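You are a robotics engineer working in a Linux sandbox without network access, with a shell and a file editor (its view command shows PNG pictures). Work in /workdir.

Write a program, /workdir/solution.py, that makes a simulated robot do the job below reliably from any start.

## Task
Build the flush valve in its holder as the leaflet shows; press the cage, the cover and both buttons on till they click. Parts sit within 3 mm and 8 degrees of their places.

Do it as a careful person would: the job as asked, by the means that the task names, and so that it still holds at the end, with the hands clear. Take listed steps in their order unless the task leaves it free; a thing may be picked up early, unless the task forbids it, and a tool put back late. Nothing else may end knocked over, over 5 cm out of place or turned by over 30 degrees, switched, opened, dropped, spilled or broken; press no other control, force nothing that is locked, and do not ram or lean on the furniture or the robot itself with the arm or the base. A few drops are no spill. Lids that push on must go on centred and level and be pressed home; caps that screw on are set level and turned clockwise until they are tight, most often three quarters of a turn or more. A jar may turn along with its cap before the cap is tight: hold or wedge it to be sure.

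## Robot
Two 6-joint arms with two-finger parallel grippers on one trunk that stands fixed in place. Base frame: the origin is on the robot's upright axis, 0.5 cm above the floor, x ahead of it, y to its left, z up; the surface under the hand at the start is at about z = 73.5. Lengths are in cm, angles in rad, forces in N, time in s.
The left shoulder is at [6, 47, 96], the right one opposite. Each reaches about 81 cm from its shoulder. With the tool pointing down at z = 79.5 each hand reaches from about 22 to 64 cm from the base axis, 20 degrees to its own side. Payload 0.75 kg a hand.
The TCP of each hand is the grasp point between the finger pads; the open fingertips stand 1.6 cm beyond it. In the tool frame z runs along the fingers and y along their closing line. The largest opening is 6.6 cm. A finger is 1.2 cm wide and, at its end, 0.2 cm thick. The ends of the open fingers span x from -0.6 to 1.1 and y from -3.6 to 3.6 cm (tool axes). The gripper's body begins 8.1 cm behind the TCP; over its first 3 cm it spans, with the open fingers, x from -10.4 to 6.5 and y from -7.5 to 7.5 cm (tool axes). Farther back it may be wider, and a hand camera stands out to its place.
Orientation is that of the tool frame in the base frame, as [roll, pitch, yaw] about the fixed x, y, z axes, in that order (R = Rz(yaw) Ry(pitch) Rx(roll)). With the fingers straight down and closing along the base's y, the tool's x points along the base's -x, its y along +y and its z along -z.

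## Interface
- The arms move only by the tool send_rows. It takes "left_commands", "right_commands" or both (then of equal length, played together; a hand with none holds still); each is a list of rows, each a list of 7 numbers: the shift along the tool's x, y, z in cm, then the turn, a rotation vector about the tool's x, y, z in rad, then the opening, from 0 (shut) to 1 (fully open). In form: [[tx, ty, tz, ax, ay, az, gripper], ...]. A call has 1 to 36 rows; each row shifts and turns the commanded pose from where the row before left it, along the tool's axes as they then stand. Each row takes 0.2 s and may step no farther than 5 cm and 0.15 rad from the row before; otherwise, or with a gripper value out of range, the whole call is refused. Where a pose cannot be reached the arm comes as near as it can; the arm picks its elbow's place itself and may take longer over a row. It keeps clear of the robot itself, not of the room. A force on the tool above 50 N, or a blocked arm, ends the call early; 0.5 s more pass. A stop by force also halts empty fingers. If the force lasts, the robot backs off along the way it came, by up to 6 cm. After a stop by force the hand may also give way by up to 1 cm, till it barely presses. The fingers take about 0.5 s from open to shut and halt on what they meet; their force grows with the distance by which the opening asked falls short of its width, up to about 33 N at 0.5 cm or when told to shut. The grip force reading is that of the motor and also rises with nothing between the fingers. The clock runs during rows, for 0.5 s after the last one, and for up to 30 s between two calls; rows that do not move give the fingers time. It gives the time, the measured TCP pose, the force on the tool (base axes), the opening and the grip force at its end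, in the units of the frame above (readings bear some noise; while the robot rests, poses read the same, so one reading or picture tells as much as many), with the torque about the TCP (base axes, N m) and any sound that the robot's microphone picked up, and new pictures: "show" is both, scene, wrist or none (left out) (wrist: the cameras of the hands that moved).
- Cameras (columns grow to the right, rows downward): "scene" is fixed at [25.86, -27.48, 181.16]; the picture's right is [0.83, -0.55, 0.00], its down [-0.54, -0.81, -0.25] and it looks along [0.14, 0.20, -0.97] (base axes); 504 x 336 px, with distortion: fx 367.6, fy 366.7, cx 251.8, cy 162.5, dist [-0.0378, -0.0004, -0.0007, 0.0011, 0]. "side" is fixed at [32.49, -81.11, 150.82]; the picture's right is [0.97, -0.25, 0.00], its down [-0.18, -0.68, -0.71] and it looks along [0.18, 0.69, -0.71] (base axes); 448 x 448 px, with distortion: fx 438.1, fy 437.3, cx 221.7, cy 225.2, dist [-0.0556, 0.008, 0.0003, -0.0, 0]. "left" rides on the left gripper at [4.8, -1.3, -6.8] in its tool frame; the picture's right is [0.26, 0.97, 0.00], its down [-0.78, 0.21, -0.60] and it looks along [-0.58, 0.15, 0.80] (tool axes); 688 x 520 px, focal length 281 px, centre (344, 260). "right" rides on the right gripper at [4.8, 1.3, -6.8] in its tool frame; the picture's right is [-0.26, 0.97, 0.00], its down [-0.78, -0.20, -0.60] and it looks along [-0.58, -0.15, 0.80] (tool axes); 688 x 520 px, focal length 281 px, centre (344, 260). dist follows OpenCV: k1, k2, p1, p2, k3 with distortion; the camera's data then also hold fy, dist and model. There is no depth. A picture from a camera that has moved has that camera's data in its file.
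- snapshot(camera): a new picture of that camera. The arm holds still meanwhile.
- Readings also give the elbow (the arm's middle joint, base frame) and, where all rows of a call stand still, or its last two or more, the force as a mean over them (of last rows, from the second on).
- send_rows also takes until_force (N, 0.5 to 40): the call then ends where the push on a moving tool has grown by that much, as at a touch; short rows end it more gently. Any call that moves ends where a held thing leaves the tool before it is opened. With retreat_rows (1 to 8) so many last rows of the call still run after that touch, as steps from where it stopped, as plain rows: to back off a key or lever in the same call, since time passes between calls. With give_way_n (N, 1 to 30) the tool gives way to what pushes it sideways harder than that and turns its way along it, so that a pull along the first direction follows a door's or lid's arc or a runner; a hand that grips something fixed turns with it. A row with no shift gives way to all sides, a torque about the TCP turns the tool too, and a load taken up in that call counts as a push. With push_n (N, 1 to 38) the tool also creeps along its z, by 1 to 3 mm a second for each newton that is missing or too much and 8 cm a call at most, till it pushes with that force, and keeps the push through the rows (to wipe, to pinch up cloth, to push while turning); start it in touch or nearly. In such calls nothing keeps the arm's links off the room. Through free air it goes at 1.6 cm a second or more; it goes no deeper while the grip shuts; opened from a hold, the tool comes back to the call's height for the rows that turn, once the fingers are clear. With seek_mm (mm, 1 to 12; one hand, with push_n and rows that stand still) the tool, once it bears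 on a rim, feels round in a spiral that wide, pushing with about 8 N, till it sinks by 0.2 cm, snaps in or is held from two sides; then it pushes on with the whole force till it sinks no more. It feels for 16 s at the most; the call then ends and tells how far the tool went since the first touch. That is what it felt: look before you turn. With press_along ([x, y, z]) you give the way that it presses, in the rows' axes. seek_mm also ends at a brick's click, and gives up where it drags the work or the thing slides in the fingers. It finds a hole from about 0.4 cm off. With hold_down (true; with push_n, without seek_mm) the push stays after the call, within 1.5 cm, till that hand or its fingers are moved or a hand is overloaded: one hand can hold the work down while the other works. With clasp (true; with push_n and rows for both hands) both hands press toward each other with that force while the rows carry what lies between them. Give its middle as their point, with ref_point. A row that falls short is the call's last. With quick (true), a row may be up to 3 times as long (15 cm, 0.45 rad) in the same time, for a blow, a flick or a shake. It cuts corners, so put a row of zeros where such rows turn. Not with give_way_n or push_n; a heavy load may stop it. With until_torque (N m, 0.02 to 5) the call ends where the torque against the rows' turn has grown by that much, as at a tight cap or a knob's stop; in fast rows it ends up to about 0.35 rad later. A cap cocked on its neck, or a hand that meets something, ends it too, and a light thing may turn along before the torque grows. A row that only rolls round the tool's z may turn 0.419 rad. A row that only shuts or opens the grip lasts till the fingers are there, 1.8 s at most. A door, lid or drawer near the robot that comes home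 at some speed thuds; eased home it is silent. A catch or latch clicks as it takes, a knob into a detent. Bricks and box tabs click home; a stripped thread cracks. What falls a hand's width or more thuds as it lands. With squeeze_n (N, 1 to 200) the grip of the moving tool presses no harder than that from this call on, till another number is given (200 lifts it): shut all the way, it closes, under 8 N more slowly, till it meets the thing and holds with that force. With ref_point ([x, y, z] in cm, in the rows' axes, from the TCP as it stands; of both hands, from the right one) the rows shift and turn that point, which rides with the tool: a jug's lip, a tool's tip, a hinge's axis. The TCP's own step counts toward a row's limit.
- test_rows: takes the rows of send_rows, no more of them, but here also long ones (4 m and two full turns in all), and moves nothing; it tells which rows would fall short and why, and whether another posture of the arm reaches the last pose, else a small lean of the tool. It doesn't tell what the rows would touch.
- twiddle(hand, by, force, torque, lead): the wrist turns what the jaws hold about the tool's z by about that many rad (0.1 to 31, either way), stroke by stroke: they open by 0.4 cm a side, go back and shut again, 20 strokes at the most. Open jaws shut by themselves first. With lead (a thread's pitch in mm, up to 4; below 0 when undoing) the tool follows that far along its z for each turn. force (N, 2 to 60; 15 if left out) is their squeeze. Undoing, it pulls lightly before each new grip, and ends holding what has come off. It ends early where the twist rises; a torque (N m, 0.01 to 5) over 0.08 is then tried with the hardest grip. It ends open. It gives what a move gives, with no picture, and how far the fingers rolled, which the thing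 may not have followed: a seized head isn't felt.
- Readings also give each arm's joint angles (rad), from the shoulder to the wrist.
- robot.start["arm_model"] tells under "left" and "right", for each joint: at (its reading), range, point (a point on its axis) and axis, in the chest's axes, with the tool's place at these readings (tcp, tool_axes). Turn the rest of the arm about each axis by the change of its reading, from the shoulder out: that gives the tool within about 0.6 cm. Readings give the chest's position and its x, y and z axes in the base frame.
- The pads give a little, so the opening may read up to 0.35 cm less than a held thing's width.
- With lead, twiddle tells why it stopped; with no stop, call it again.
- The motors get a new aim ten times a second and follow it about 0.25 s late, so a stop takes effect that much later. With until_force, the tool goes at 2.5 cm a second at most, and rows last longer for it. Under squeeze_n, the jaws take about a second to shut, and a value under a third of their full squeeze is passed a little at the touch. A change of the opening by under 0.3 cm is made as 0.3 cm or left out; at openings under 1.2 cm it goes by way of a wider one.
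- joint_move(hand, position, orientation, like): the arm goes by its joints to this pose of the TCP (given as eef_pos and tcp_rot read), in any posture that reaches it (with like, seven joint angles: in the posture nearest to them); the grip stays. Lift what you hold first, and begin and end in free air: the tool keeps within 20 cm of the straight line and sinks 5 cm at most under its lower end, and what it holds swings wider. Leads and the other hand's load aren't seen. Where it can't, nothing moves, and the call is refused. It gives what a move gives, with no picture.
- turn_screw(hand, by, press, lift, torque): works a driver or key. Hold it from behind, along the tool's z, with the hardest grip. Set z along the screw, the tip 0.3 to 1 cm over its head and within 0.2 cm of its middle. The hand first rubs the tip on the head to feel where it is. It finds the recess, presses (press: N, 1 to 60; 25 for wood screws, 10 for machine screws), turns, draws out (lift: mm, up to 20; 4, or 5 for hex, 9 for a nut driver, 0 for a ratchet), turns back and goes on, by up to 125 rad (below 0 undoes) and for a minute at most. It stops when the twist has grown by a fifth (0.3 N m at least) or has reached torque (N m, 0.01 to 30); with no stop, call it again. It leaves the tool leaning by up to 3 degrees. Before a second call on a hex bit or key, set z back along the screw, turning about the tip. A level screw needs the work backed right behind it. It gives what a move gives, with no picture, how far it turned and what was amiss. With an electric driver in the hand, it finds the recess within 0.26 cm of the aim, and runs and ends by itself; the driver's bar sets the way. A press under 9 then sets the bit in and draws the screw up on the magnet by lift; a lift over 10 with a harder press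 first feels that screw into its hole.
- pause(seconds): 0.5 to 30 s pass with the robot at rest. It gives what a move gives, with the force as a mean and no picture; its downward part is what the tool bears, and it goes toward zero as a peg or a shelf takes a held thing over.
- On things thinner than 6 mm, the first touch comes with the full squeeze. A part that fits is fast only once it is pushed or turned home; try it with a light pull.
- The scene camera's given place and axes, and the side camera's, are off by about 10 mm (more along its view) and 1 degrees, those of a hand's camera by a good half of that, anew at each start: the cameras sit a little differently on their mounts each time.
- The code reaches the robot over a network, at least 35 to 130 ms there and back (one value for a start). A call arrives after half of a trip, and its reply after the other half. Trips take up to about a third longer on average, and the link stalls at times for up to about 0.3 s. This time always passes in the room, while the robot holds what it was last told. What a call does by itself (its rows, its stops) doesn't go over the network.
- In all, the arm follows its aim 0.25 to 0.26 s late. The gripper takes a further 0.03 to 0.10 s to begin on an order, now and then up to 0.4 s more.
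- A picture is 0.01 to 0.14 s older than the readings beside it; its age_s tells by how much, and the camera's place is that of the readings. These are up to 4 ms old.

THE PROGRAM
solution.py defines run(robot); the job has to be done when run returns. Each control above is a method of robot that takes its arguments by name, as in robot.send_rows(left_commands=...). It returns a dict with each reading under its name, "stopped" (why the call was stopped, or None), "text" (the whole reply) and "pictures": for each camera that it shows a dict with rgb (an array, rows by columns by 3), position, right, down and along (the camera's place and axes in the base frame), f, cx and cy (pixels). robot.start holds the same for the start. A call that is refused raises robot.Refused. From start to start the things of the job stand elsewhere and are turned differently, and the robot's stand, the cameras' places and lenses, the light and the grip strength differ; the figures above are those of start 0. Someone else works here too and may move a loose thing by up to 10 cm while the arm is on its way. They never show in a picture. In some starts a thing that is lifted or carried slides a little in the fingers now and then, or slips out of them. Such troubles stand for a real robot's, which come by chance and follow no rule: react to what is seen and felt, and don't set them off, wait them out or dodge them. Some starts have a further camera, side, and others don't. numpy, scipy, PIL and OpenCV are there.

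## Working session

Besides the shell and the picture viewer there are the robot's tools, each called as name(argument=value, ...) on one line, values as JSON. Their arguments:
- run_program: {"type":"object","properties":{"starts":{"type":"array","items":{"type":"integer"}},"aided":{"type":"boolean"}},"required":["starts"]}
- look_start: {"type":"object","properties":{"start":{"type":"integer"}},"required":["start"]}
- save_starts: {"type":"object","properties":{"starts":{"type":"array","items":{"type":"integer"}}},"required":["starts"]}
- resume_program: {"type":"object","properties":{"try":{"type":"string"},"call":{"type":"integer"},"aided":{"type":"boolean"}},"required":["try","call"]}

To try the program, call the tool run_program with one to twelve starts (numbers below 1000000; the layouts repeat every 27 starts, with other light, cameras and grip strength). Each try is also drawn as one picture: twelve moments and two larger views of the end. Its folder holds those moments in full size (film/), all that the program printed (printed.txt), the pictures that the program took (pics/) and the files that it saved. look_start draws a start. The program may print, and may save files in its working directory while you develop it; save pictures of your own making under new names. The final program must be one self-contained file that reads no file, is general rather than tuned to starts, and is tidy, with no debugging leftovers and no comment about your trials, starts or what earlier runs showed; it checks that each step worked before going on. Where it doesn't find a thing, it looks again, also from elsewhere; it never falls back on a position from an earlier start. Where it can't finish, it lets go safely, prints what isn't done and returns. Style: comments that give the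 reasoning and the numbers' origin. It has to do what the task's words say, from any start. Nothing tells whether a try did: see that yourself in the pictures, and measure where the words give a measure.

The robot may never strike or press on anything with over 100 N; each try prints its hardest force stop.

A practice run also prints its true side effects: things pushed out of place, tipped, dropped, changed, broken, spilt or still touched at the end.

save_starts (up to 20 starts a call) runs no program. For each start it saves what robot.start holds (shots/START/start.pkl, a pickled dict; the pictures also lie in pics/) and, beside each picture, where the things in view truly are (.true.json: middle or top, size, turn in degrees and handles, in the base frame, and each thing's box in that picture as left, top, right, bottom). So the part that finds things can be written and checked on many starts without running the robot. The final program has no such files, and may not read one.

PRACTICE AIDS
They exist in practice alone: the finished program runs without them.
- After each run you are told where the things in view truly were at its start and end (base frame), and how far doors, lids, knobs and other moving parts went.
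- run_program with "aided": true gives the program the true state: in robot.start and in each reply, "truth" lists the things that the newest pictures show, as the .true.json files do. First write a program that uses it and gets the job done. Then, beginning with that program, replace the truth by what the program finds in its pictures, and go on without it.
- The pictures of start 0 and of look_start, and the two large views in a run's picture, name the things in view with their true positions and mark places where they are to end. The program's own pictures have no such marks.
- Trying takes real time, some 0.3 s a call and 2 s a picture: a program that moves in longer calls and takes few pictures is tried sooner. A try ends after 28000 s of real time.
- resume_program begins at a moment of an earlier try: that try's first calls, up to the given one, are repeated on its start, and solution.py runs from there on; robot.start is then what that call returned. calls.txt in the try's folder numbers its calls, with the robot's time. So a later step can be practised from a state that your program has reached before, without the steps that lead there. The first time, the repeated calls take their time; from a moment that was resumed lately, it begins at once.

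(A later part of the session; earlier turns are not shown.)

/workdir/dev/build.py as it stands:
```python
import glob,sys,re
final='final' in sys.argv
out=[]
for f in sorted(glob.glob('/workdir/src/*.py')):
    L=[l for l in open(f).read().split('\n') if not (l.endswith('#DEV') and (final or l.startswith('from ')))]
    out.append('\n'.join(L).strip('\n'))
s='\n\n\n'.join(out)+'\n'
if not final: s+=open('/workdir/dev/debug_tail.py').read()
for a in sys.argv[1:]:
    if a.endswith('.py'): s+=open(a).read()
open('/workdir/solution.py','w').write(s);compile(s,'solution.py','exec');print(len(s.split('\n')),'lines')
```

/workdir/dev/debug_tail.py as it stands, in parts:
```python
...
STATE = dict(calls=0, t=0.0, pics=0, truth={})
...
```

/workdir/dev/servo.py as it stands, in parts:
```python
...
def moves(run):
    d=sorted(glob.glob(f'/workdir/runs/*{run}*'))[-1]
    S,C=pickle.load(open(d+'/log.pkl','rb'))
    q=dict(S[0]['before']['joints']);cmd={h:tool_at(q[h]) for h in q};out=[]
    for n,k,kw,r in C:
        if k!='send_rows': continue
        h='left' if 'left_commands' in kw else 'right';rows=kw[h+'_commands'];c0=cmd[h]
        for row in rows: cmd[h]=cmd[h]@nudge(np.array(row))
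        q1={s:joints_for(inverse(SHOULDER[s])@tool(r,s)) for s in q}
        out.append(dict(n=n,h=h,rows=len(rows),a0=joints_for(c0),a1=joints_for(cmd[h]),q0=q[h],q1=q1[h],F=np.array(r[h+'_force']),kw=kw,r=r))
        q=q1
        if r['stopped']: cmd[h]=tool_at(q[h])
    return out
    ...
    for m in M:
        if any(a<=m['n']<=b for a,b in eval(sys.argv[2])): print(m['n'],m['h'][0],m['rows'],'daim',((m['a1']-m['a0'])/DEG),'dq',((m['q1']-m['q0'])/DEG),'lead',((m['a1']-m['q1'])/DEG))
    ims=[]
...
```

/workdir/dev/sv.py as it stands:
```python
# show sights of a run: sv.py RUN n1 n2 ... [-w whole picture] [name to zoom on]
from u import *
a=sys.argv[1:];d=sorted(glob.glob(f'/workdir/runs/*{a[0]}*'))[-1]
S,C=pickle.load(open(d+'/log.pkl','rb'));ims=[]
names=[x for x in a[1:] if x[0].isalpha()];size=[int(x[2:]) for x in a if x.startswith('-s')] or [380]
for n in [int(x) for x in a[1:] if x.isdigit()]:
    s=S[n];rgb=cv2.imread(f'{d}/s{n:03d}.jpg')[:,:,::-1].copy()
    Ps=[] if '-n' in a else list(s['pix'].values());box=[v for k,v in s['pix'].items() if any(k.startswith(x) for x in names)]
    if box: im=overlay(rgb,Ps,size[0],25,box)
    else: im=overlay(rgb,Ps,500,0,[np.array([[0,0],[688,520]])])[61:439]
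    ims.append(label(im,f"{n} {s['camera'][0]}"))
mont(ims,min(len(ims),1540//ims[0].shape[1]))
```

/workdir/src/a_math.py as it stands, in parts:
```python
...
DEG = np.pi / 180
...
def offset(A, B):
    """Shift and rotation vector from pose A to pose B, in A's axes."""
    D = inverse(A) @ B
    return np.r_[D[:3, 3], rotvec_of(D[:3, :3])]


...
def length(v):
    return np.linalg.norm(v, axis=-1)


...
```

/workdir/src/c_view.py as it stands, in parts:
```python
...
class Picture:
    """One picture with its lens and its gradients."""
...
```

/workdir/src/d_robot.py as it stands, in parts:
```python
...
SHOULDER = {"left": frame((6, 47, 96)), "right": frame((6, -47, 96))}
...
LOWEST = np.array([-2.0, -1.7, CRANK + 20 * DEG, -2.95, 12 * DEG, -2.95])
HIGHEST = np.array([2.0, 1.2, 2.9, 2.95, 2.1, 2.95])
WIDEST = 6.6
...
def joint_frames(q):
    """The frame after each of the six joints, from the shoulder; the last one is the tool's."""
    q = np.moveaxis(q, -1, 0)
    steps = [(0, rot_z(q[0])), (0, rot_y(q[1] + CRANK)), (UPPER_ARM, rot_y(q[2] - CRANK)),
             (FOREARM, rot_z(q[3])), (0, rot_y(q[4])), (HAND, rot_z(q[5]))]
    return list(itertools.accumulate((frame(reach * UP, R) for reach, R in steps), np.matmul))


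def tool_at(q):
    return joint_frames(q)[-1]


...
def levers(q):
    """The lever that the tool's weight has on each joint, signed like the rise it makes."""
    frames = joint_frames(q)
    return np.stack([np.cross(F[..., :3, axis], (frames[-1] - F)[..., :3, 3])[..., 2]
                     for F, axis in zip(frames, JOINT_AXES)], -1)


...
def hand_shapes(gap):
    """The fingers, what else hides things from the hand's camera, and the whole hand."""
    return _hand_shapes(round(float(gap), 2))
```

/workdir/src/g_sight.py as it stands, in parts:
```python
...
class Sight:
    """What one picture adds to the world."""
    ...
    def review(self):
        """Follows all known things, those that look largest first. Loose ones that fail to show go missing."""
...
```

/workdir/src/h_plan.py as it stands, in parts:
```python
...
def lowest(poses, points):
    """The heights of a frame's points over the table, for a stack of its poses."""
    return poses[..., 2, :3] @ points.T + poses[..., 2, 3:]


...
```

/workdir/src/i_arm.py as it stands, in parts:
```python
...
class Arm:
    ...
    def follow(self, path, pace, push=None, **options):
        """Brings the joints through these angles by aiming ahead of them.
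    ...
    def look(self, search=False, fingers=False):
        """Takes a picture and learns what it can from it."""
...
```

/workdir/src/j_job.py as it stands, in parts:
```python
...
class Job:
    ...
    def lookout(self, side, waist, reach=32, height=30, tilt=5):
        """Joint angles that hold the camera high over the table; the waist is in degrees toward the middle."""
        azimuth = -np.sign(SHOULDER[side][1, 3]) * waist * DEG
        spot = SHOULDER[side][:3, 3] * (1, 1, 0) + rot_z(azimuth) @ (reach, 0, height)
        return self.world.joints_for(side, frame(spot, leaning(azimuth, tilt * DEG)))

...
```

```bash
cd /workdir; sed -i 's/LOG.append(f"{STATE\[.calls.\]:4d} " + \(.*\))$/LOG.append(" ".join((f"{STATE[chr(99)+chr(97)+chr(108)+chr(108)+chr(115)]} " + \1).replace("[ ", "[").split()))/' dev/debug_tail.py; sed -i "s/STATE\[chr(99).*chr(115)\]/STATE['calls']/" dev/debug_tail.py; grep -n "LOG.append" dev/debug_tail.py; grep -A 100 "== seal" runs/009_start10/log.txt | grep -v "in hand" | sed 's/  */ /g' | cut -c1-150 | head -75
```

```text
10:    LOG.append(" ".join((f"{STATE['calls']} " + ' '.join(str(np.round(x, 1)) if isinstance(x, np.ndarray) else f'{x:.2f}' if isinstance(x, (float, np.floating)) else str(x) for x in a)).replace("[ ", "[").split()))
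 85 == seal
 85 plan seal left tilt 25 stops 0 costs 0.00 2.42
 88 #30 l 1 
 89 settle 0 [ 0.4 0.1 -4.6] [-0.1 0.2 0. ] drift [-0.2 -0. -0.1 -0.2 0.1 -0.2]
 90 settle 0 [ 0.2 0.8 -0.2] [ 0.1 0.1 -0. ] drift [-0. -0. -0.1 -0.4 0. 0.1]
 91 #31 l 1 
 92 gap 1.81 expected 1.82 22.80
 94 #32 l 1 seal:0.76/1.2
 97 #33 l 10 seal:0.72/0.4
 98 #34 r 11 seal:0.86/3.3
 98 error [ 1.2 -3.3 114.1 -0.2 -0.2 -0. ] [ 1.4 -2.8 112.7 -0.4 -0.1 -0. ]
 105 settle 5 [-1.7 0. -2.1] [-0.1 -0.5 0.1] drift [-0.1 -0.1 -0.7 0.1 0.4 0.1]
 106 #35 l 10 seal:0.74/0.8
 107 #36 r 11 seal:0.72/1.0
 107 error [-1.9 -1.5 90. -0.4 0.4 0. ] [-2.5 -1.9 90.2 -0.2 0.5 0. ]
 112 settle 5 [ 0.3 0.4 -0.7] [-0.1 0.3 0.2] drift [-0.1 0.2 -0.5 0.2 0.3 -0. ]
 113 sink 0 [ 1.6 0.1 83.1 0.2 -0.4 0. ] [0.9, -0.1, 3.6] 1.81
 114 sink 0 [-0.8 -0.5 81. 0.1 0.2 -0. ] [-3.2, 2.7, 2.0] 1.81
 115 sink 0 [ 4.2 2.8 68.3 0.8 -1.1 0. ] [0.0, 1.1, 8.8] 1.81
 116 sink 0 [ 4.1 2.8 54.5 0.3 -1.5 0. ] [-1.1, 0.2, 8.5] 1.78
 117 sink 0 [ 4.4 3.6 41.3 0.6 -1.4 0. ] [-0.8, 1.9, 8.9] 1.81
 118 sink 0 [ 4.2 2.6 28.2 0.8 -1.3 0. ] [-1.9, 2.3, 9.3] 1.78
 119 sink 0 [ 4.3 1.8 14.5 0.6 -1.1 0. ] [-1.7, 2.8, 10.7] 1.76
 120 sink 0 [ 4.2 1.8 9.7 0.6 -1.2 0. ] [-1.5, 2.6, 9.1] 1.76
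 121 sink 4 [ 2. 1.1 6.1 0.5 -0.4 0. ] [0.8, -2.4, 6.9] 1.76
 122 sink 4 [ 1.8 1. 5.8 0.5 -0.4 0. ] [-0.3, 0.5, 9.4] 1.76
 123 sink 8 [ 0.3 0.7 -0.2 0.3 -0.1 0. ] [2.0, -0.6, 7.7] 1.76
 125 #37 l 10 gasket:0.48/2.3 seal:0.71/2.2
 126 #38 r 11 seal:0.75/2.2
 126 error [ 0.3 0.8 -0.5 0.2 -0.1 0. ] [-0.4 0. 1.2 0.4 -0.2 0. ]
 129 #39 r 11 
 130 #40 l 10 gasket:0.49/2.2
 130 placed [True, True] [-0.4 0. 1.2 0.1 0.2 -0. ]
 130 == tube
 130 plan tube left tilt 25 stops 0 costs 0.00 1.96
 131 travel room 1.44
 133 #41 l 1 
 135 settle 1 [ 0.6 0.3 -0.5] [-0. -0.2 0. ] drift [-0.1 0.1 -0.2 0.1 0.2 -0.3]
 136 settle 0 [ 0.3 -0.1 1.3] [ 0.4 -0.1 0.1] drift [-0. -0.2 0. 0.1 -0.1 -0.2]
 137 #42 l 2 
 138 gap 2.11 expected 2.23 23.10
 140 #43 l 1 tube:0.67/0.7
 143 #44 l 10 tube:0.66/0.3
 144 #45 r 11 tube:0.81/1.2
 144 error [ 1.9 -1.9 102.1 0.1 -0.5 0. ] [ 2. -2.5 102.1 0. -0.6 0. ]
 150 settle 5 [-0.9 -0.2 0.7] [0. 0.2 0.1] drift [ 0. 0.1 -1.1 -0.2 1. 0.2]
 151 #46 l 10 tube:0.69/0.4
 152 #47 r 11 tube:0.75/3.8
 152 error [ 0. 0.9 79.6 0.1 -0.2 0. ] [-0.3 0.4 79.3 0.1 -0.1 0. ]
 154 settle 2 [0.2 0.4 1.6] [-0.1 -0. -0. ] drift [ 0.2 0. -0.4 0.1 0.3 0.2]
 155 sink 0 [-0.1 1.5 68.2 0.4 -0.1 0. ] [0.6, -0.1, 2.5] 2.11
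 156 sink 0 [ 0.7 1.2 43.5 0.3 -0.3 0. ] [0.2, -1.5, 2.1] 2.11
 157 sink 0 [ 0.9 1.4 19.1 0.2 -0.2 0. ] [1.5, -2.0, 1.1] 2.11
 158 sink 0 [ 1.1 1.8 2.3 0.4 -0.5 0. ] [0.1, 0.9, 2.6] 2.11
 159 sink 0 [ 0.9 1.6 2.4 0.2 -0.1 0. ] [-5.6, 6.2, 2.2] 2.11
 160 sink 4 [ 1.9 1.8 1.8 0.2 -0.5 0. ] [-1.8, 2.7, 10.9] 2.11
 161 sink 8 [ 1.8 1.7 1.7 0.3 -0.4 0. ] [-0.5, 0.6, 11.1] 2.11
 162 sink 12 [ 1.8 1.7 1.7 0.4 -0.5 0. ] [4.3, -4.5, 16.9] 2.11
 163 sink 16 [ 1.7 1.6 1.6 0.3 -0.4 0. ] [1.4, -0.4, 16.7] 2.11
 164 sink 20 [ 1.7 1.6 1.6 0.3 -0.4 0. ] [1.3, -1.9, 21.3] 2.11
 165 sink 24 [ 2. 1.7 1.4 0.4 -0.5 0. ] [4.2, -4.7, 27.8] 2.11
 166 sink 28 [ 1.9 1.6 1.4 0.3 -0.6 0. ] [0.4, -0.3, 30.4] 2.11
 167 sink 32 [ 1.8 1.6 1.3 0.4 -0.5 0. ] [4.7, -6.6, 31.0] 2.11
 169 #48 l 11 tube:0.66/0.5
 170 #49 r 11 tube:0.76/0.6
 170 error [ 1.2 1.4 1.8 0.4 -0.3 0. ] [ 0.2 0.2 1.6 -0.1 -0.1 -0. ]
 173 #50 r 11 
 174 #51 l 11 
 174 placed [True, True] [ 0.4 -0.2 1.8 0.1 -0. 0. ]
 174 == green float
 174 plan green float left tilt 35 stops 0 costs 0.00 1.43
 177 #52 l 10 
 179 settle 1 [-0.4 -0.5 0.1] [ 0.2 -0.1 0.2] drift [-0.1 0. -0.2 0.4 -0. -0.2]
 180 settle 0 [0.7 0.3 0.3] [-0.1 0.3 -0.1] drift [ 0.1 -0.1 -0.3 -0.1 -0.1 0.2]
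 181 #53 l 7 green float:0.15/0.5
```

```bash
cd /workdir && sed -i "s/cmd={h:tool_at(q\[h\]) for h in q}/cmd={h:tool_at(q[h]+.023*DEG*levers(q[h])*(d[14:17]>'008')) for h in q}/; s/'lead',((m\['a1'\]-m\['q1'\])\/DEG))/'lead-sag',((m['a1']-m['q1'])\/DEG-.023*levers(m['q1'])))/" dev/servo.py && dev/py dev/servo.py 009_start10 "[(96,112),(142,154)]" | sed 's/  */ /g'; dev/py -c "
from servo import *
M=moves('009_start10');print([levers(m['q1']) for m in M if m['n'] in (105,150)])"
```

```text
96 l 22 daim [-32.64 -5.18 -15.13 -19.26 13. 45.81] dq [-32.36 -6.9 -14.89 -19.37 13.18 45.67] lead-sag [-0.2 1.04 -0.89 0.09 0.42 0.23]
99 l 5 daim [ 0.75 0.64 3.71 0.82 -3.56 -0.74] dq [ 0.35 0.79 2.53 0.5 -3.26 -0.19] lead-sag [ 0.2 0.89 0.28 0.4 0.12 -0.33]
100 l 1 daim [-0.75 -0.65 0.2 0.13 -0.19 -0.26] dq [-0.17 0.07 -0.01 0.44 0.01 -0.42] lead-sag [-0.38 0.16 0.49 0.08 -0.08 -0.17]
101 l 1 daim [-0.03 -0.99 0.28 -0.64 -0.29 0.7 ] dq [-0.11 -0.03 0.51 -0.36 -0.53 -0.12] lead-sag [-0.3 -0.79 0.27 -0.19 0.16 0.65]
102 l 1 daim [ 0.58 -0.21 -0.48 0.42 0.11 0.45] dq [ 0.01 -0.07 0.09 0.02 0.39 0.67] lead-sag [ 0.28 -0.94 -0.31 0.21 -0.12 0.43]
103 l 1 daim [ 0.08 0.19 -1.06 0.07 -0.76 -1.01] dq [ 0.16 -0.23 -0.31 0.05 -1.2 -0.31] lead-sag [ 0.19 -0.51 -1.05 0.22 0.33 -0.26]
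104 l 1 daim [-0.63 0.88 -0.08 -0.01 1.55 -0.09] dq [-0.02 0.09 -0.32 0.14 1.19 -0.09] lead-sag [-0.43 0.27 -0.81 0.07 0.69 -0.27]
105 l 1 daim [-0.07 0.22 1.45 -0.47 -0.2 -0.02] dq [-0.09 0.03 0.71 -0.37 0.02 -0.06] lead-sag [-0.41 0.46 -0.09 -0.02 0.47 -0.22]
108 l 1 daim [ 0.63 0.4 -1.24 0.32 -0.95 0.16] dq [-0.04 0. -0.26 0.44 -0.66 -0.23] lead-sag [ 0.27 0.86 -1.05 -0.15 0.18 0.17]
109 l 1 daim [ 0.31 0.14 1.41 -0.77 -0.07 0.84] dq [ 0.18 -0.05 0.42 -0.58 -0.52 0.39] lead-sag [ 0.39 1.06 -0.06 -0.34 0.64 0.62]
110 l 1 daim [-0.26 0.19 -1.25 0.49 0.83 -0.68] dq [ 0.07 0.35 -0.58 -0.12 1.27 0.2 ] lead-sag [ 0.06 0.89 -0.73 0.27 0.19 -0.26]
111 l 1 daim [-0.63 -1.07 1.65 0.49 -1.27 -0.81] dq [-0.12 0.05 0.57 0.4 -0.97 -0.49] lead-sag [-0.46 -0.23 0.35 0.35 -0.11 -0.59]
112 l 1 daim [-0.01 -0.94 0.01 -0.41 -0.09 0.66] dq [-0.04 -0.48 0.27 -0.08 -0.33 -0.08] lead-sag [-0.42 -0.69 0.09 0.03 0.14 0.15]
142 l 19 daim [-16.1 11.33 -43.99 -31.68 16.01 82.2 ] dq [-15.71 9.75 -43.19 -31.75 15.6 82.23] lead-sag [-0.25 1.09 -1.2 0.22 0.81 -0. ]
145 l 6 daim [ 0.74 0.97 3.39 0.46 -2.94 0.16] dq [ 0.28 1.28 1.77 0.51 -2.27 -0.02] lead-sag [0.21 0.78 0.41 0.17 0.13 0.18]
146 l 2 daim [-0.69 -1.98 0.56 -0.52 -0.47 -0.68] dq [-0.19 -0.13 0.58 -0.26 -0.21 -0.34] lead-sag [-0.29 -1.08 0.38 -0.08 -0.13 -0.16]
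147 l 1 daim [ 0.38 -0.09 0.28 0.36 -0.63 0.77] dq [ 0. -0.25 0.17 -0.1 -0.72 0.62] lead-sag [ 0.09 -0.92 0.5 0.38 -0.03 -0.01]
148 l 1 daim [ 0.21 0.55 -1.34 0.4 0.86 -0.97] dq [-0.03 -0.11 -0.18 0.83 0.54 -0.68] lead-sag [ 0.32 -0.26 -0.66 -0.06 0.29 -0.3 ]
149 l 1 daim [ 0.1 1.27 -0.01 -0.97 -0.45 0.82] dq [ 0.01 0.07 -0.07 -0.69 -0.15 0.02] lead-sag [ 0.41 0.94 -0.61 -0.33 -0.01 0.49]
150 l 1 daim [0.06 0.11 0.4 0.23 0.47 0.23] dq [ 0.14 0.06 0.32 0. -0.32 0.24] lead-sag [ 0.32 0.98 -0.53 -0.1 0.79 0.49]
153 l 1 daim [-0.11 0.31 -1.16 -0.37 0.63 -0. ] dq [ 0.01 0.39 -0.79 -0.31 1.16 0.07] lead-sag [ 0.2 0.9 -0.91 -0.16 0.25 0.42]
154 l 1 daim [ 0.07 -0.68 1.82 0.49 -1.33 0.03] dq [-0.01 0.01 0.73 0.12 -1.15 0.04] lead-sag [0.28 0.21 0.19 0.21 0.08 0.4 ]
[array([ -0.  , -60.98, -37.75,   1.29,  -8.35,   0.  ]), array([ -0.  , -61.24, -38.42,  -0.22,  -8.67,   0.  ])]
```

```bash
cd /workdir && grep -v "in hand\|settle\|sink" runs/009_start0/log.txt | sed 's/  */ /g' | cut -c1-170 | head -120 | grep -v "^ [0-9]* #[0-9]* . [0-9]* $"
```

```text
 0 found [('green float', 1.12), ('cover', 1.09), ('tube', 1.24), ('seat', 1.08), ('small button', 1.2), ('blue float', 1.27)] missing 7 5.33
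 0 #1 r 4 seat:0.28/1.5
 0 found [('funnel', 1.21)] missing 6 1.06
 2 #2 l 8 seat:0.72/4.5 cover:0.50/2.7
 2 found [] missing 6 0.09
 4 #3 r 6 seat:0.82/4.3
 4 found [('gasket', 1.11), ('holder', 1.11), ('seal', 1.16)] missing {'cage', 'pipe', 'big button'} 0.59
 6 #4 l 7 gasket:0.78/5.0
 6 found [] missing {'cage', 'pipe', 'big button'} 0.10
 8 found [('big button', 1.26)] missing {'cage', 'pipe'} 0.41
 10 found [] missing {'cage', 'pipe'} 0.09
 12 #7 r 1 holder:0.38/1.3 cover:0.31/1.7 funnel:0.20/3.0 big button:0.40/2.5 small button:0.47/2.3
 12 found [('funnel', 1.26), ('cage', 1.13)] missing {'pipe'} 2.57
 14 #8 l 10 cage:0.34/2.7 funnel:0.24/1.0
 14 found [] missing {'pipe', 'funnel'} 0.10
 16 #9 r 8 seat:0.49/6.3 cover:0.54/4.7 big button:0.29/0.8
 16 found [] missing {'pipe', 'funnel'} 0.82
 18 found [] missing {'pipe', 'funnel'} 0.09
 20 #11 r 2 holder:0.39/2.2 tube:0.83/5.1 green float:0.64/5.0
 20 found [] missing {'pipe', 'funnel'} 0.08
 22 found [] missing {'pipe', 'funnel'} 0.09
 24 #13 r 4 holder:0.37/3.2 seat:0.32/1.2 cage:0.58/4.9 cover:0.34/1.0 funnel:0.85/4.5
 24 found [] missing {'pipe'} 0.81
 26 found [] missing {'pipe'} 1.35
 28 found [] missing {'pipe'} 0.09
 28 == gasket
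 30 found [] missing {'pipe'} 0.10
 32 #17 r 8 cover:0.77/4.2 big button:0.31/1.1
 32 found [] missing {'pipe'} 0.36
 34 found [] missing {'pipe'} 0.09
 36 #19 r 4 holder:0.45/2.6 cage:0.70/4.1 cover:0.27/1.0 small button:0.36/1.0
 36 found [] missing {'pipe'} 1.05
 38 #20 l 10 cage:0.32/3.4 funnel:0.26/1.2
 38 found [] missing {'pipe'} 0.10
 40 #21 r 9 seat:0.76/5.6 big button:0.34/1.8
 40 found [] missing {'pipe'} 0.11
 42 found [] missing {'pipe'} 0.10
 44 #23 r 3 holder:0.53/4.2
 44 found [] missing {'pipe'} 0.08
 46 found [] missing {'pipe'} 0.09
 48 #25 r 4 holder:0.52/4.7 cage:0.46/2.8 cover:0.44/4.4 funnel:0.38/4.4 small button:0.36/0.8
 48 found [] missing {'pipe'} 0.98
 50 found [] missing {'pipe'} 0.77
 52 found [] missing {'pipe'} 0.07
 52 plan gasket left tilt 40 stops 0 costs 0.17 1.62
 55 #28 l 8 cage:0.36/1.1
 55 found [] missing {'pipe'} 0.09
 62 #29 l 8 cage:0.38/0.8
 63 gap 0.70 expected 0.81 25.20
 65 #30 l 4 gasket:0.67/1.0
 68 #31 l 3 holder:0.52/3.6 gasket:0.64/0.3 cover:0.46/3.1 cage:0.36/1.1
 69 #32 r 7 holder:0.52/4.5 seat:0.69/4.2 gasket:0.82/1.9
 69 error [-7.8 0.3 37.4 -1.2 0.9 0. ] [-7.2 2.2 37. -0.8 0.7 0. ]
 76 #33 l 3 gasket:0.56/0.8 cage:0.30/1.9
 77 #34 r 7 gasket:0.73/3.7
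 77 error [-0.6 0. 9.4 -0.2 -0.1 -0. ] [-0.3 1. 8.2 -0.3 -0.2 -0. ]
 97 #35 l 3 holder:0.47/2.2 gasket:0.55/0.6 cover:0.49/2.1
 98 #36 r 7 gasket:0.68/2.5
 98 error [-0.6 -3.2 2.4 -0.7 0.5 0. ] [-0.3 -2.8 2.5 -1. 1. 0. ]
 102 #38 l 3 cage:0.20/0.6
 102 placed [True, True] [-0.2 -1.4 0.8 -0.5 0.6 0. ]
 102 == seat
 104 found [] missing {'cage', 'pipe'} 0.13
 106 #40 r 9 big button:0.35/1.5
 106 found [] missing {'cage', 'pipe'} 0.41
 108 found [] missing {'cage', 'pipe'} 0.10
 110 #42 r 5 holder:0.50/2.8 cover:0.30/1.2 funnel:0.76/6.6 gasket:0.44/4.1 small button:0.41/1.3
 110 found [] missing {'pipe'} 0.87
 112 #43 l 10 cage:0.29/3.3 funnel:0.27/1.1
 112 found [] missing {'pipe'} 0.11
 114 #44 r 8 seat:0.75/5.1 small button:0.38/1.0 big button:0.34/1.1
 114 found [] missing {'pipe'} 0.85
 116 #45 l 7 small button:0.48/1.7
 116 found [] missing {'pipe'} 0.12
 118 #46 r 4 gasket:0.70/5.5
 118 found [] missing {'pipe'} 0.10
 120 found [] missing {'pipe'} 0.10
 122 #48 r 5 holder:0.43/1.4 seat:0.37/1.2 cage:0.52/5.1 cover:0.31/2.0 funnel:0.82/5.6 small button:0.33/1.4
 122 found [] missing {'pipe'} 1.30
 124 found [] missing {'pipe'} 0.10
 126 found [] missing {'pipe'} 0.08
 126 plan seat right tilt 15 stops 0 costs 0.00 0.00
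 129 #51 r 6 seat:0.78/4.1
 129 found [] missing {'pipe'} 0.11
 136 #52 r 5 seat:0.71/4.3
 137 gap 0.67 expected 0.80 33.30
 139 #53 r 4 seat:0.73/0.9 gasket:0.85/4.1 small button:0.44/0.5
 142 #54 r 2 seat:0.70/0.2 holder:0.37/3.1 gasket:0.38/2.2 tube:0.49/2.0 green float:0.42/2.3 blue float:0.41/4.2
 143 #55 l 7 seat:0.73/3.2 cage:0.38/3.5
 143 error [-1.4 1.1 48.5 0.6 -0.1 -0.4] [ 0. 0.7 49.6 0.5 -0.4 -0.6]
 146 #56 r 4 seat:0.74/1.3 holder:0.38/2.8 gasket:0.32/2.0 tube:0.46/2.1 blue float:0.73/6.1
 147 #57 l 7 seat:0.66/4.1 cage:0.36/3.4
 147 error [ 0.3 0.4 28.5 -0.4 -0.1 0.2] [ 2.8 1. 29.4 -0.4 -0.1 -0.1]
 156 #58 r 6 seat:0.74/1.3
 157 #59 l 7 seat:0.75/0.9 cage:0.37/3.3
 157 error [-1.2 -0.2 19.3 0.3 0.1 -0.1] [ 0.8 1.5 19.9 1.2 -0.3 0.6]
 159 #60 r 6 seat:0.71/2.9
 160 #61 l 7 seat:0.74/2.2 cage:0.39/3.2
 160 error [ 0.9 0.4 28.3 -0. -0.1 -0.1] [ 0.9 1.1 29.3 0.3 0.2 0.5]
 173 #62 r 5 seat:0.74/0.8
 174 #63 l 7 seat:0.79/1.4 cage:0.38/3.2
```

View /workdir/runs/009_start0/film.png

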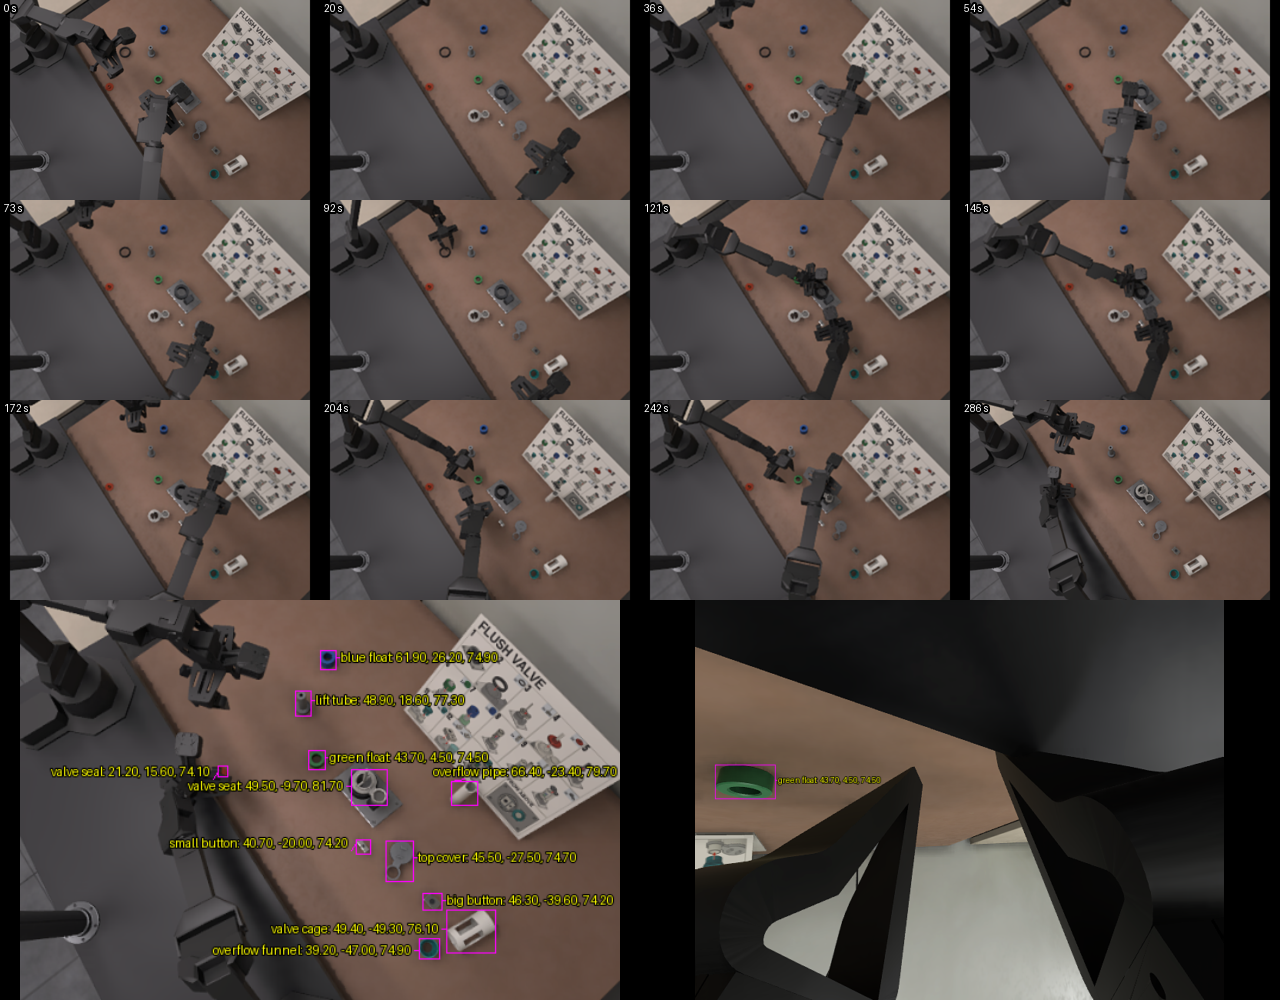

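```bash
cd /workdir && python3 dev/sv.py 009_start0 3 7 9 11 54 56; cat > dev/cal.py <<'E'
from u import *
d=sorted(glob.glob(f'/workdir/runs/*{sys.argv[1]}*'))[-1]
S,C=pickle.load(open(d+'/log.pkl','rb'))
U=np.repeat([1,DEG],3)
for n in map(int,sys.argv[2:]):
    v=S[n]['after']['value'];v0=S[0]['before']['value']
    print(n,'scale',v['scale'].round(3),'z',v['robot'][2,3].round(2))
    for h in SHOULDER: print('  ',h[0],'sh',offset(SHOULDER[h],v[h+' shoulder'])/U,'off',v[h+' offsets']/DEG,'cam',offset(v0[h+' camera'],v[h+' camera'])/U)
E
dev/py dev/cal.py 009_start0 1 3 9 30 79 | sed 's/  */ /g';dev/py dev/cal.py 009_start5 66 | sed 's/  */ /g'; dev/py dev/cal.py 009_start10 53 | sed 's/  */ /g'
```

```text
1 scale [1.01] z -73.55
 l sh [ 0.02 0.04 0.04 -0.13 0.03 0.06] off [ 0.16 -0.28 -0.15 -2.65 -0.42 1.31] cam [ 0. 0. -0. 0.02 -0.02 -0. ]
 r sh [-0.03 0.04 -0.04 -0.06 0.05 0.15] off [ 0.43 0.2 0.12 4.02 -0.78 0.13] cam [ 0.13 0.24 -0.08 0.24 -0.38 0.44]
3 scale [0.99] z -74.06
 l sh [-0.19 0.49 -0.05 -0.06 -0.12 0.03] off [ 0.09 -0.39 0.06 -3.16 -1.28 -1.73] cam [ 0.02 -0.01 0.02 -0.02 -0.09 0.06]
 r sh [-0.23 -0.24 0.03 -0.26 -0.08 0.17] off [ 0.47 0.29 0.49 3.22 -2.19 -3.55] cam [ 0.14 0.27 -0.07 0.47 -0.45 0.37]
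9 scale [1.] z -73.98
 l sh [-0.51 0.71 -0.07 -0.08 -0.01 -0.06] off [-0.17 -0.62 0.51 -2.81 -2.2 -2.16] cam [ 0. -0.03 0.02 -0.14 -0.01 0.11]
 r sh [-0.72 0.02 0.09 -0.26 0.04 0.19] off [ 0.51 -0.23 0.77 2.52 -2.17 -3.78] cam [ 0.14 0.24 -0.08 0.31 -0.49 0.34]
30 scale [1.02] z -73.56
 l sh [-0.81 0.9 -0.14 -0.06 0.11 -0.02] off [-0.05 -0.36 0.23 -2.69 -2.32 -2.12] cam [ 0.01 -0.04 0.01 -0.21 -0.04 0.09]
 r sh [-1.26 -0.12 0.15 -0.53 0.11 -0.04] off [-0.12 0.33 0.01 2.84 -2.02 -4.94] cam [ 0.15 0.22 -0.1 0.13 -0.52 0.31]
79 scale [1.02] z -73.47
 l sh [-0.97 1.05 -0.07 -0.04 0.27 -0.01] off [-0.03 -0.18 -0.12 -2.64 -2.27 -2.21] cam [ 0.02 -0.04 -0.02 -0.23 -0.08 0.09]
 r sh [-1.36 -0.02 0.03 -0.52 0.15 -0.15] off [-0.43 -0.03 -0.23 2.94 -1.34 -5.54] cam [ 0.17 0.21 -0.04 0.02 -0.66 0.31]
66 scale [1.] z -74.16
 l sh [-0.02 -0.19 0.03 0.21 -0.04 -0.13] off [-0.35 0.12 0.07 2.53 0.75 -0.45] cam [ 0. -0.03 0.01 -0.23 0.02 0.24]
 r sh [-0.54 0.07 -0.05 0.2 0.28 0.05] off [ 0.14 -0. -0.33 0.2 -1.61 0.36] cam [-0.24 -0.17 0.23 -0.08 -0.08 -0.54]
53 scale [1.03] z -74.18
 l sh [-0.4 -0.06 0.04 0.01 -0.47 0. ] off [ 0. 0.49 0.38 0.85 -0.08 -3.22] cam [-0.01 -0.02 -0.02 -0.11 0.06 0.15]
 r sh [-0.13 0.08 -0.06 0.09 -0.03 0.13] off [ 0.37 0.04 0.14 -0.1 -0.57 0.7 ] cam [-0.57 0.13 0.46 -0.7 0.16 -0.19]
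```

View /tmp/a.png

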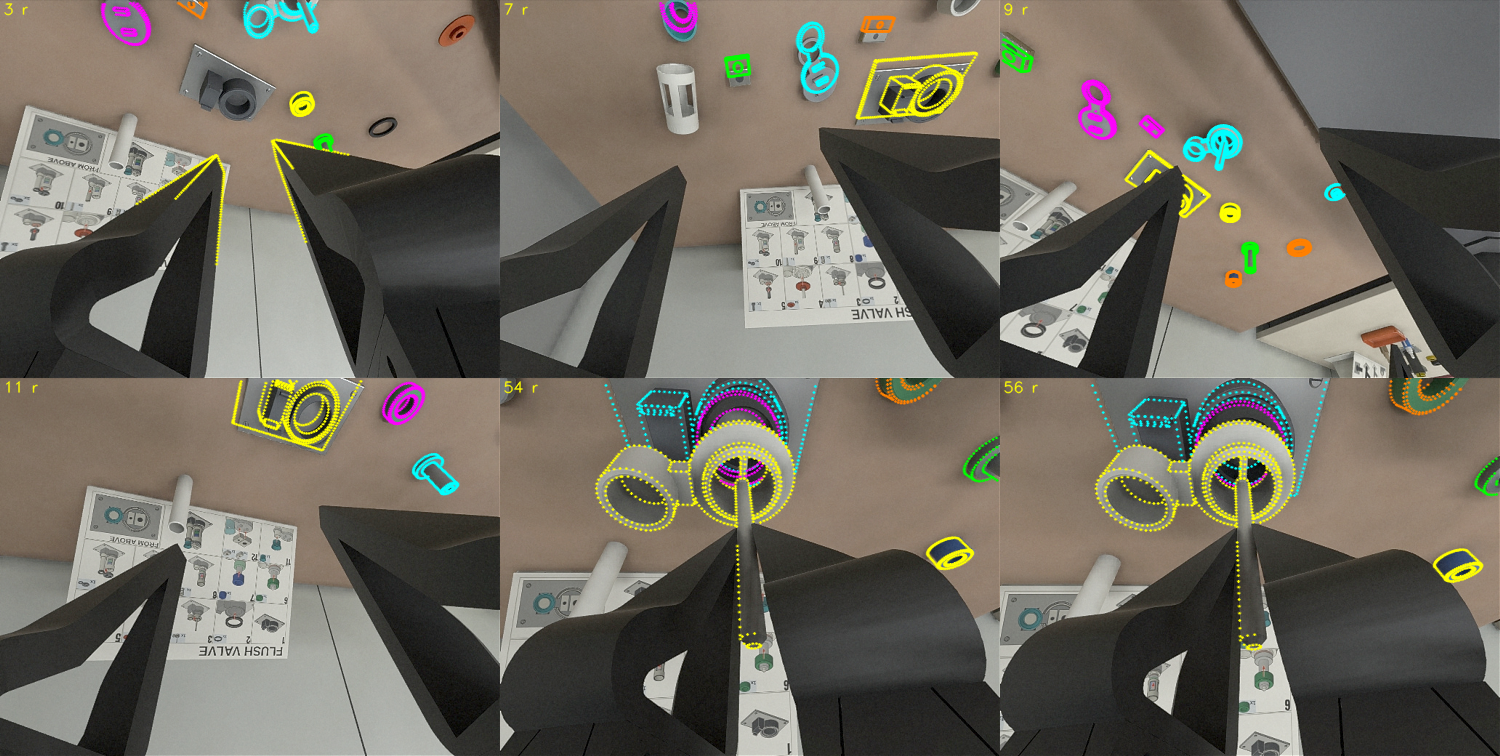

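```bash
cd /workdir && cat > dev/x_cal.py <<'E'

def _run(robot):
    job = Job(robot); w = job.world
    rng = np.random.default_rng(1)
    for t in robot.start.get('truth', []): STATE['truth'][t['name']] = t
    for side in SHOULDER:
        sight = Sight(w, Picture(robot.start["pictures"][side]), side + " camera"); sight.follow(side); sight.review()
    for side in SHOULDER: job.arms[side].follow(job.lookout(side, 5, reach=24), 4)
    hand = hand_shapes(WIDEST)[2]
    for side, arm in job.arms.items():
        Q = []
        sg = np.sign(SHOULDER[side][1, 3])
        while len(Q) < 45:
            q = rng.uniform(LOWEST + .05, HIGHEST - .05); q[3] *= .7; q[5] *= .85; q[0] = -sg * rng.uniform(-.1, 1.2)
            T = w.tool_at(side, q); C = T @ w.value[side + ' camera']
            low = lowest(T, hand.corners).min()
            if not 17 < low < 28 or C[2, 2] > -.5 or T[0, 3] > 58: continue
            d = C[:3, :3] @ (0, -.45, 1)
            if d[2] > -.4: continue
            p = C[:3, 3] - d * C[2, 3] / d[2]
            if 36 < p[0] < 56 and abs(p[1]) < 28: Q.append(q)
        while Q:
            q = Q.pop(int(np.argmin([length(x - arm.q) for x in Q])))
            path = np.linspace(arm.q, q, 12)
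            for p in path:
                while lowest(w.tool_at(side, p), hand.corners).min() < 16: p[1] -= .02
            arm.follow(path[1:], 4)
            arm.look()
        arm.follow([arm.q - .2 * np.eye(6)[1], job.lookout(side, 5, reach=24)], 4)
E
python3 dev/build.py dev/x_cal.py
```

```text
1664 lines
```

run_program(starts=[0,1,4,7], aided=true)

```text
start 0: the program ran to its end; ended at 245 s after 185 calls; force stops 0; side effects: none; picture: runs/010_start0/film.png
truly, at the start (base frame, cm): tank gasket middle [37.9, 27.3, 74.0], turned -77.0 degrees; valve seat middle [33.5, -11.0, 79.5], turned -29.0 degrees; valve seal middle [21.2, 15.6, 74.1], turned -152.0 degrees; lift tube middle [48.9, 18.6, 77.3], turned -138.0 degrees; green float middle [43.7, 4.5, 74.5], turned -172.0 degrees; blue float middle [61.9, 26.2, 74.9], turned -7.0 degrees; overflow pipe middle [66.4, -23.4, 79.7], turned -99.0 degrees; overflow funnel middle [39.2, -47.0, 74.9], turned 74.0 degrees; valve cage middle [49.4, -49.3, 76.1], turned -70.0 degrees; top cover middle [45.5, -27.5, 74.7], turned -150.0 degrees; big button middle [46.3, -39.6, 74.2], turned -172.0 degrees; small button middle [40.7, -20.0, 74.2], turned 1.0 degrees
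truly, at the end (base frame, cm): tank gasket middle [37.9, 27.3, 74.0], turned -77.0 degrees; valve seat middle [33.5, -11.0, 79.5], turned -29.0 degrees; valve seal middle [21.2, 15.6, 74.1], turned -152.0 degrees; lift tube middle [48.9, 18.6, 77.3], turned -138.0 degrees; green float middle [43.7, 4.5, 74.5], turned -172.0 degrees; blue float middle [61.9, 26.2, 74.9], turned -7.0 degrees; overflow pipe middle [66.4, -23.4, 79.7], turned -99.0 degrees; overflow funnel middle [39.2, -47.0, 74.9], turned 74.0 degrees; valve cage middle [49.4, -49.3, 76.1], turned -70.0 degrees; top cover middle [45.5, -27.5, 74.7], turned -150.0 degrees; big button middle [46.3, -39.6, 74.2], turned -172.0 degrees; small button middle [40.7, -20.0, 74.2], turned 1.0 degrees
185 sim 245.10 real 183.15 pictures 92

start 1: the program ran to its end; ended at 250 s after 184 calls; force stops 0; side effects: none; picture: runs/010_start1/film.png
truly, at the start (base frame, cm): tank gasket middle [31.3, 3.4, 74.2], turned 46.0 degrees; valve seat middle [43.9, 18.5, 79.5], turned -127.0 degrees; valve seal middle [35.4, 40.4, 74.3], turned -32.0 degrees; lift tube middle [54.9, 20.1, 77.3], turned -83.0 degrees; green float middle [32.7, -7.8, 74.7], turned 17.0 degrees; blue float middle [47.7, 31.8, 75.1], turned -3.0 degrees; overflow pipe middle [44.4, -26.8, 79.7], turned -77.0 degrees; overflow funnel middle [48.5, -19.3, 75.1], turned 148.0 degrees; valve cage middle [56.7, -0.9, 76.3], turned 2.0 degrees; top cover middle [62.3, -13.5, 74.9], turned -71.0 degrees; big button middle [52.6, -40.2, 74.4], turned -23.0 degrees; small button middle [56.3, -28.0, 74.4], turned -168.0 degrees
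truly, at the end (base frame, cm): tank gasket middle [31.3, 3.4, 74.2], turned 46.0 degrees; valve seat middle [43.9, 18.5, 79.5], turned -127.0 degrees; valve seal middle [35.4, 40.4, 74.3], turned -32.0 degrees; lift tube middle [54.9, 20.1, 77.3], turned -83.0 degrees; green float middle [32.7, -7.8, 74.7], turned 17.0 degrees; blue float middle [47.7, 31.8, 75.1], turned -3.0 degrees; overflow pipe middle [44.4, -26.8, 79.7], turned -77.0 degrees; overflow funnel middle [48.5, -19.3, 75.1], turned 148.0 degrees; valve cage middle [56.7, -0.9, 76.3], turned 2.0 degrees; top cover middle [62.3, -13.5, 74.9], turned -71.0 degrees; big button middle [52.6, -40.2, 74.4], turned -23.0 degrees; small button middle [56.3, -28.0, 74.4], turned -168.0 degrees
184 sim 249.50 real 183.46 pictures 92

start 4: the program ran to its end; ended at 258 s after 185 calls; force stops 0; side effects: none; picture: runs/010_start4/film.png
truly, at the start (base frame, cm): tank gasket middle [27.1, 19.8, 75.4], turned -39.0 degrees; valve seat middle [39.3, 16.4, 80.8], turned 123.0 degrees; valve seal middle [51.6, 43.1, 75.5], turned -26.0 degrees; lift tube middle [63.7, 21.6, 78.6], turned 36.0 degrees; green float middle [56.5, 22.4, 75.9], turned 2.0 degrees; blue float middle [33.6, 1.1, 76.3], turned 25.0 degrees; overflow pipe middle [47.9, -25.2, 81.0], turned -63.0 degrees; overflow funnel middle [54.0, -49.7, 76.3], turned 11.0 degrees; valve cage middle [55.6, -18.0, 77.5], turned -80.0 degrees; top cover middle [35.2, -9.2, 76.1], turned 25.0 degrees; big button middle [45.7, -13.3, 75.6], turned -136.0 degrees; small button middle [35.8, -19.5, 75.6], turned 151.0 degrees
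truly, at the end (base frame, cm): tank gasket middle [27.1, 19.8, 75.4], turned -39.0 degrees; valve seat middle [39.3, 16.4, 80.8], turned 123.0 degrees; valve seal middle [51.6, 43.1, 75.5], turned -26.0 degrees; lift tube middle [63.7, 21.6, 78.6], turned 36.0 degrees; green float middle [56.5, 22.4, 75.9], turned 2.0 degrees; blue float middle [33.6, 1.1, 76.3], turned 25.0 degrees; overflow pipe middle [47.9, -25.2, 81.0], turned -63.0 degrees; overflow funnel middle [54.0, -49.7, 76.3], turned 11.0 degrees; valve cage middle [55.6, -18.0, 77.5], turned -80.0 degrees; top cover middle [35.2, -9.2, 76.1], turned 25.0 degrees; big button middle [45.7, -13.3, 75.6], turned -136.0 degrees; small button middle [35.8, -19.5, 75.6], turned 151.0 degrees
185 sim 257.50 real 189.74 pictures 92

start 7: the program ran to its end; ended at 253 s after 184 calls; force stops 0; side effects: none; picture: runs/010_start7/film.png
truly, at the start (base frame, cm): tank gasket middle [27.8, 3.5, 74.2], turned 164.0 degrees; valve seat middle [47.8, 27.7, 79.6], turned 72.0 degrees; valve seal middle [42.5, -13.9, 74.3], turned -110.0 degrees; lift tube middle [37.2, 41.6, 77.4], turned -145.0 degrees; green float middle [66.9, 28.4, 74.7], turned -149.0 degrees; blue float middle [37.3, 9.9, 75.1], turned -1.0 degrees; overflow pipe middle [49.4, -11.8, 79.8], turned -54.0 degrees; overflow funnel middle [54.5, -41.4, 75.1], turned 122.0 degrees; valve cage middle [57.8, -10.2, 76.3], turned 116.0 degrees; top cover middle [31.4, -28.0, 74.9], turned -37.0 degrees; big button middle [38.8, -1.1, 74.4], turned -130.0 degrees; small button middle [48.5, -17.0, 74.4], turned 5.0 degrees
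truly, at the end (base frame, cm): tank gasket middle [27.8, 3.5, 74.2], turned 164.0 degrees; valve seat middle [47.8, 27.7, 79.6], turned 72.0 degrees; valve seal middle [42.5, -13.9, 74.3], turned -110.0 degrees; lift tube middle [37.2, 41.6, 77.4], turned -145.0 degrees; green float middle [66.9, 28.4, 74.7], turned -149.0 degrees; blue float middle [37.3, 9.9, 75.1], turned -1.0 degrees; overflow pipe middle [49.4, -11.8, 79.8], turned -54.0 degrees; overflow funnel middle [54.5, -41.4, 75.1], turned 122.0 degrees; valve cage middle [57.8, -10.2, 76.3], turned 116.0 degrees; top cover middle [31.4, -28.0, 74.9], turned -37.0 degrees; big button middle [38.8, -1.1, 74.4], turned -130.0 degrees; small button middle [48.5, -17.0, 74.4], turned 5.0 degrees
184 sim 253.40 real 186.70 pictures 92
```

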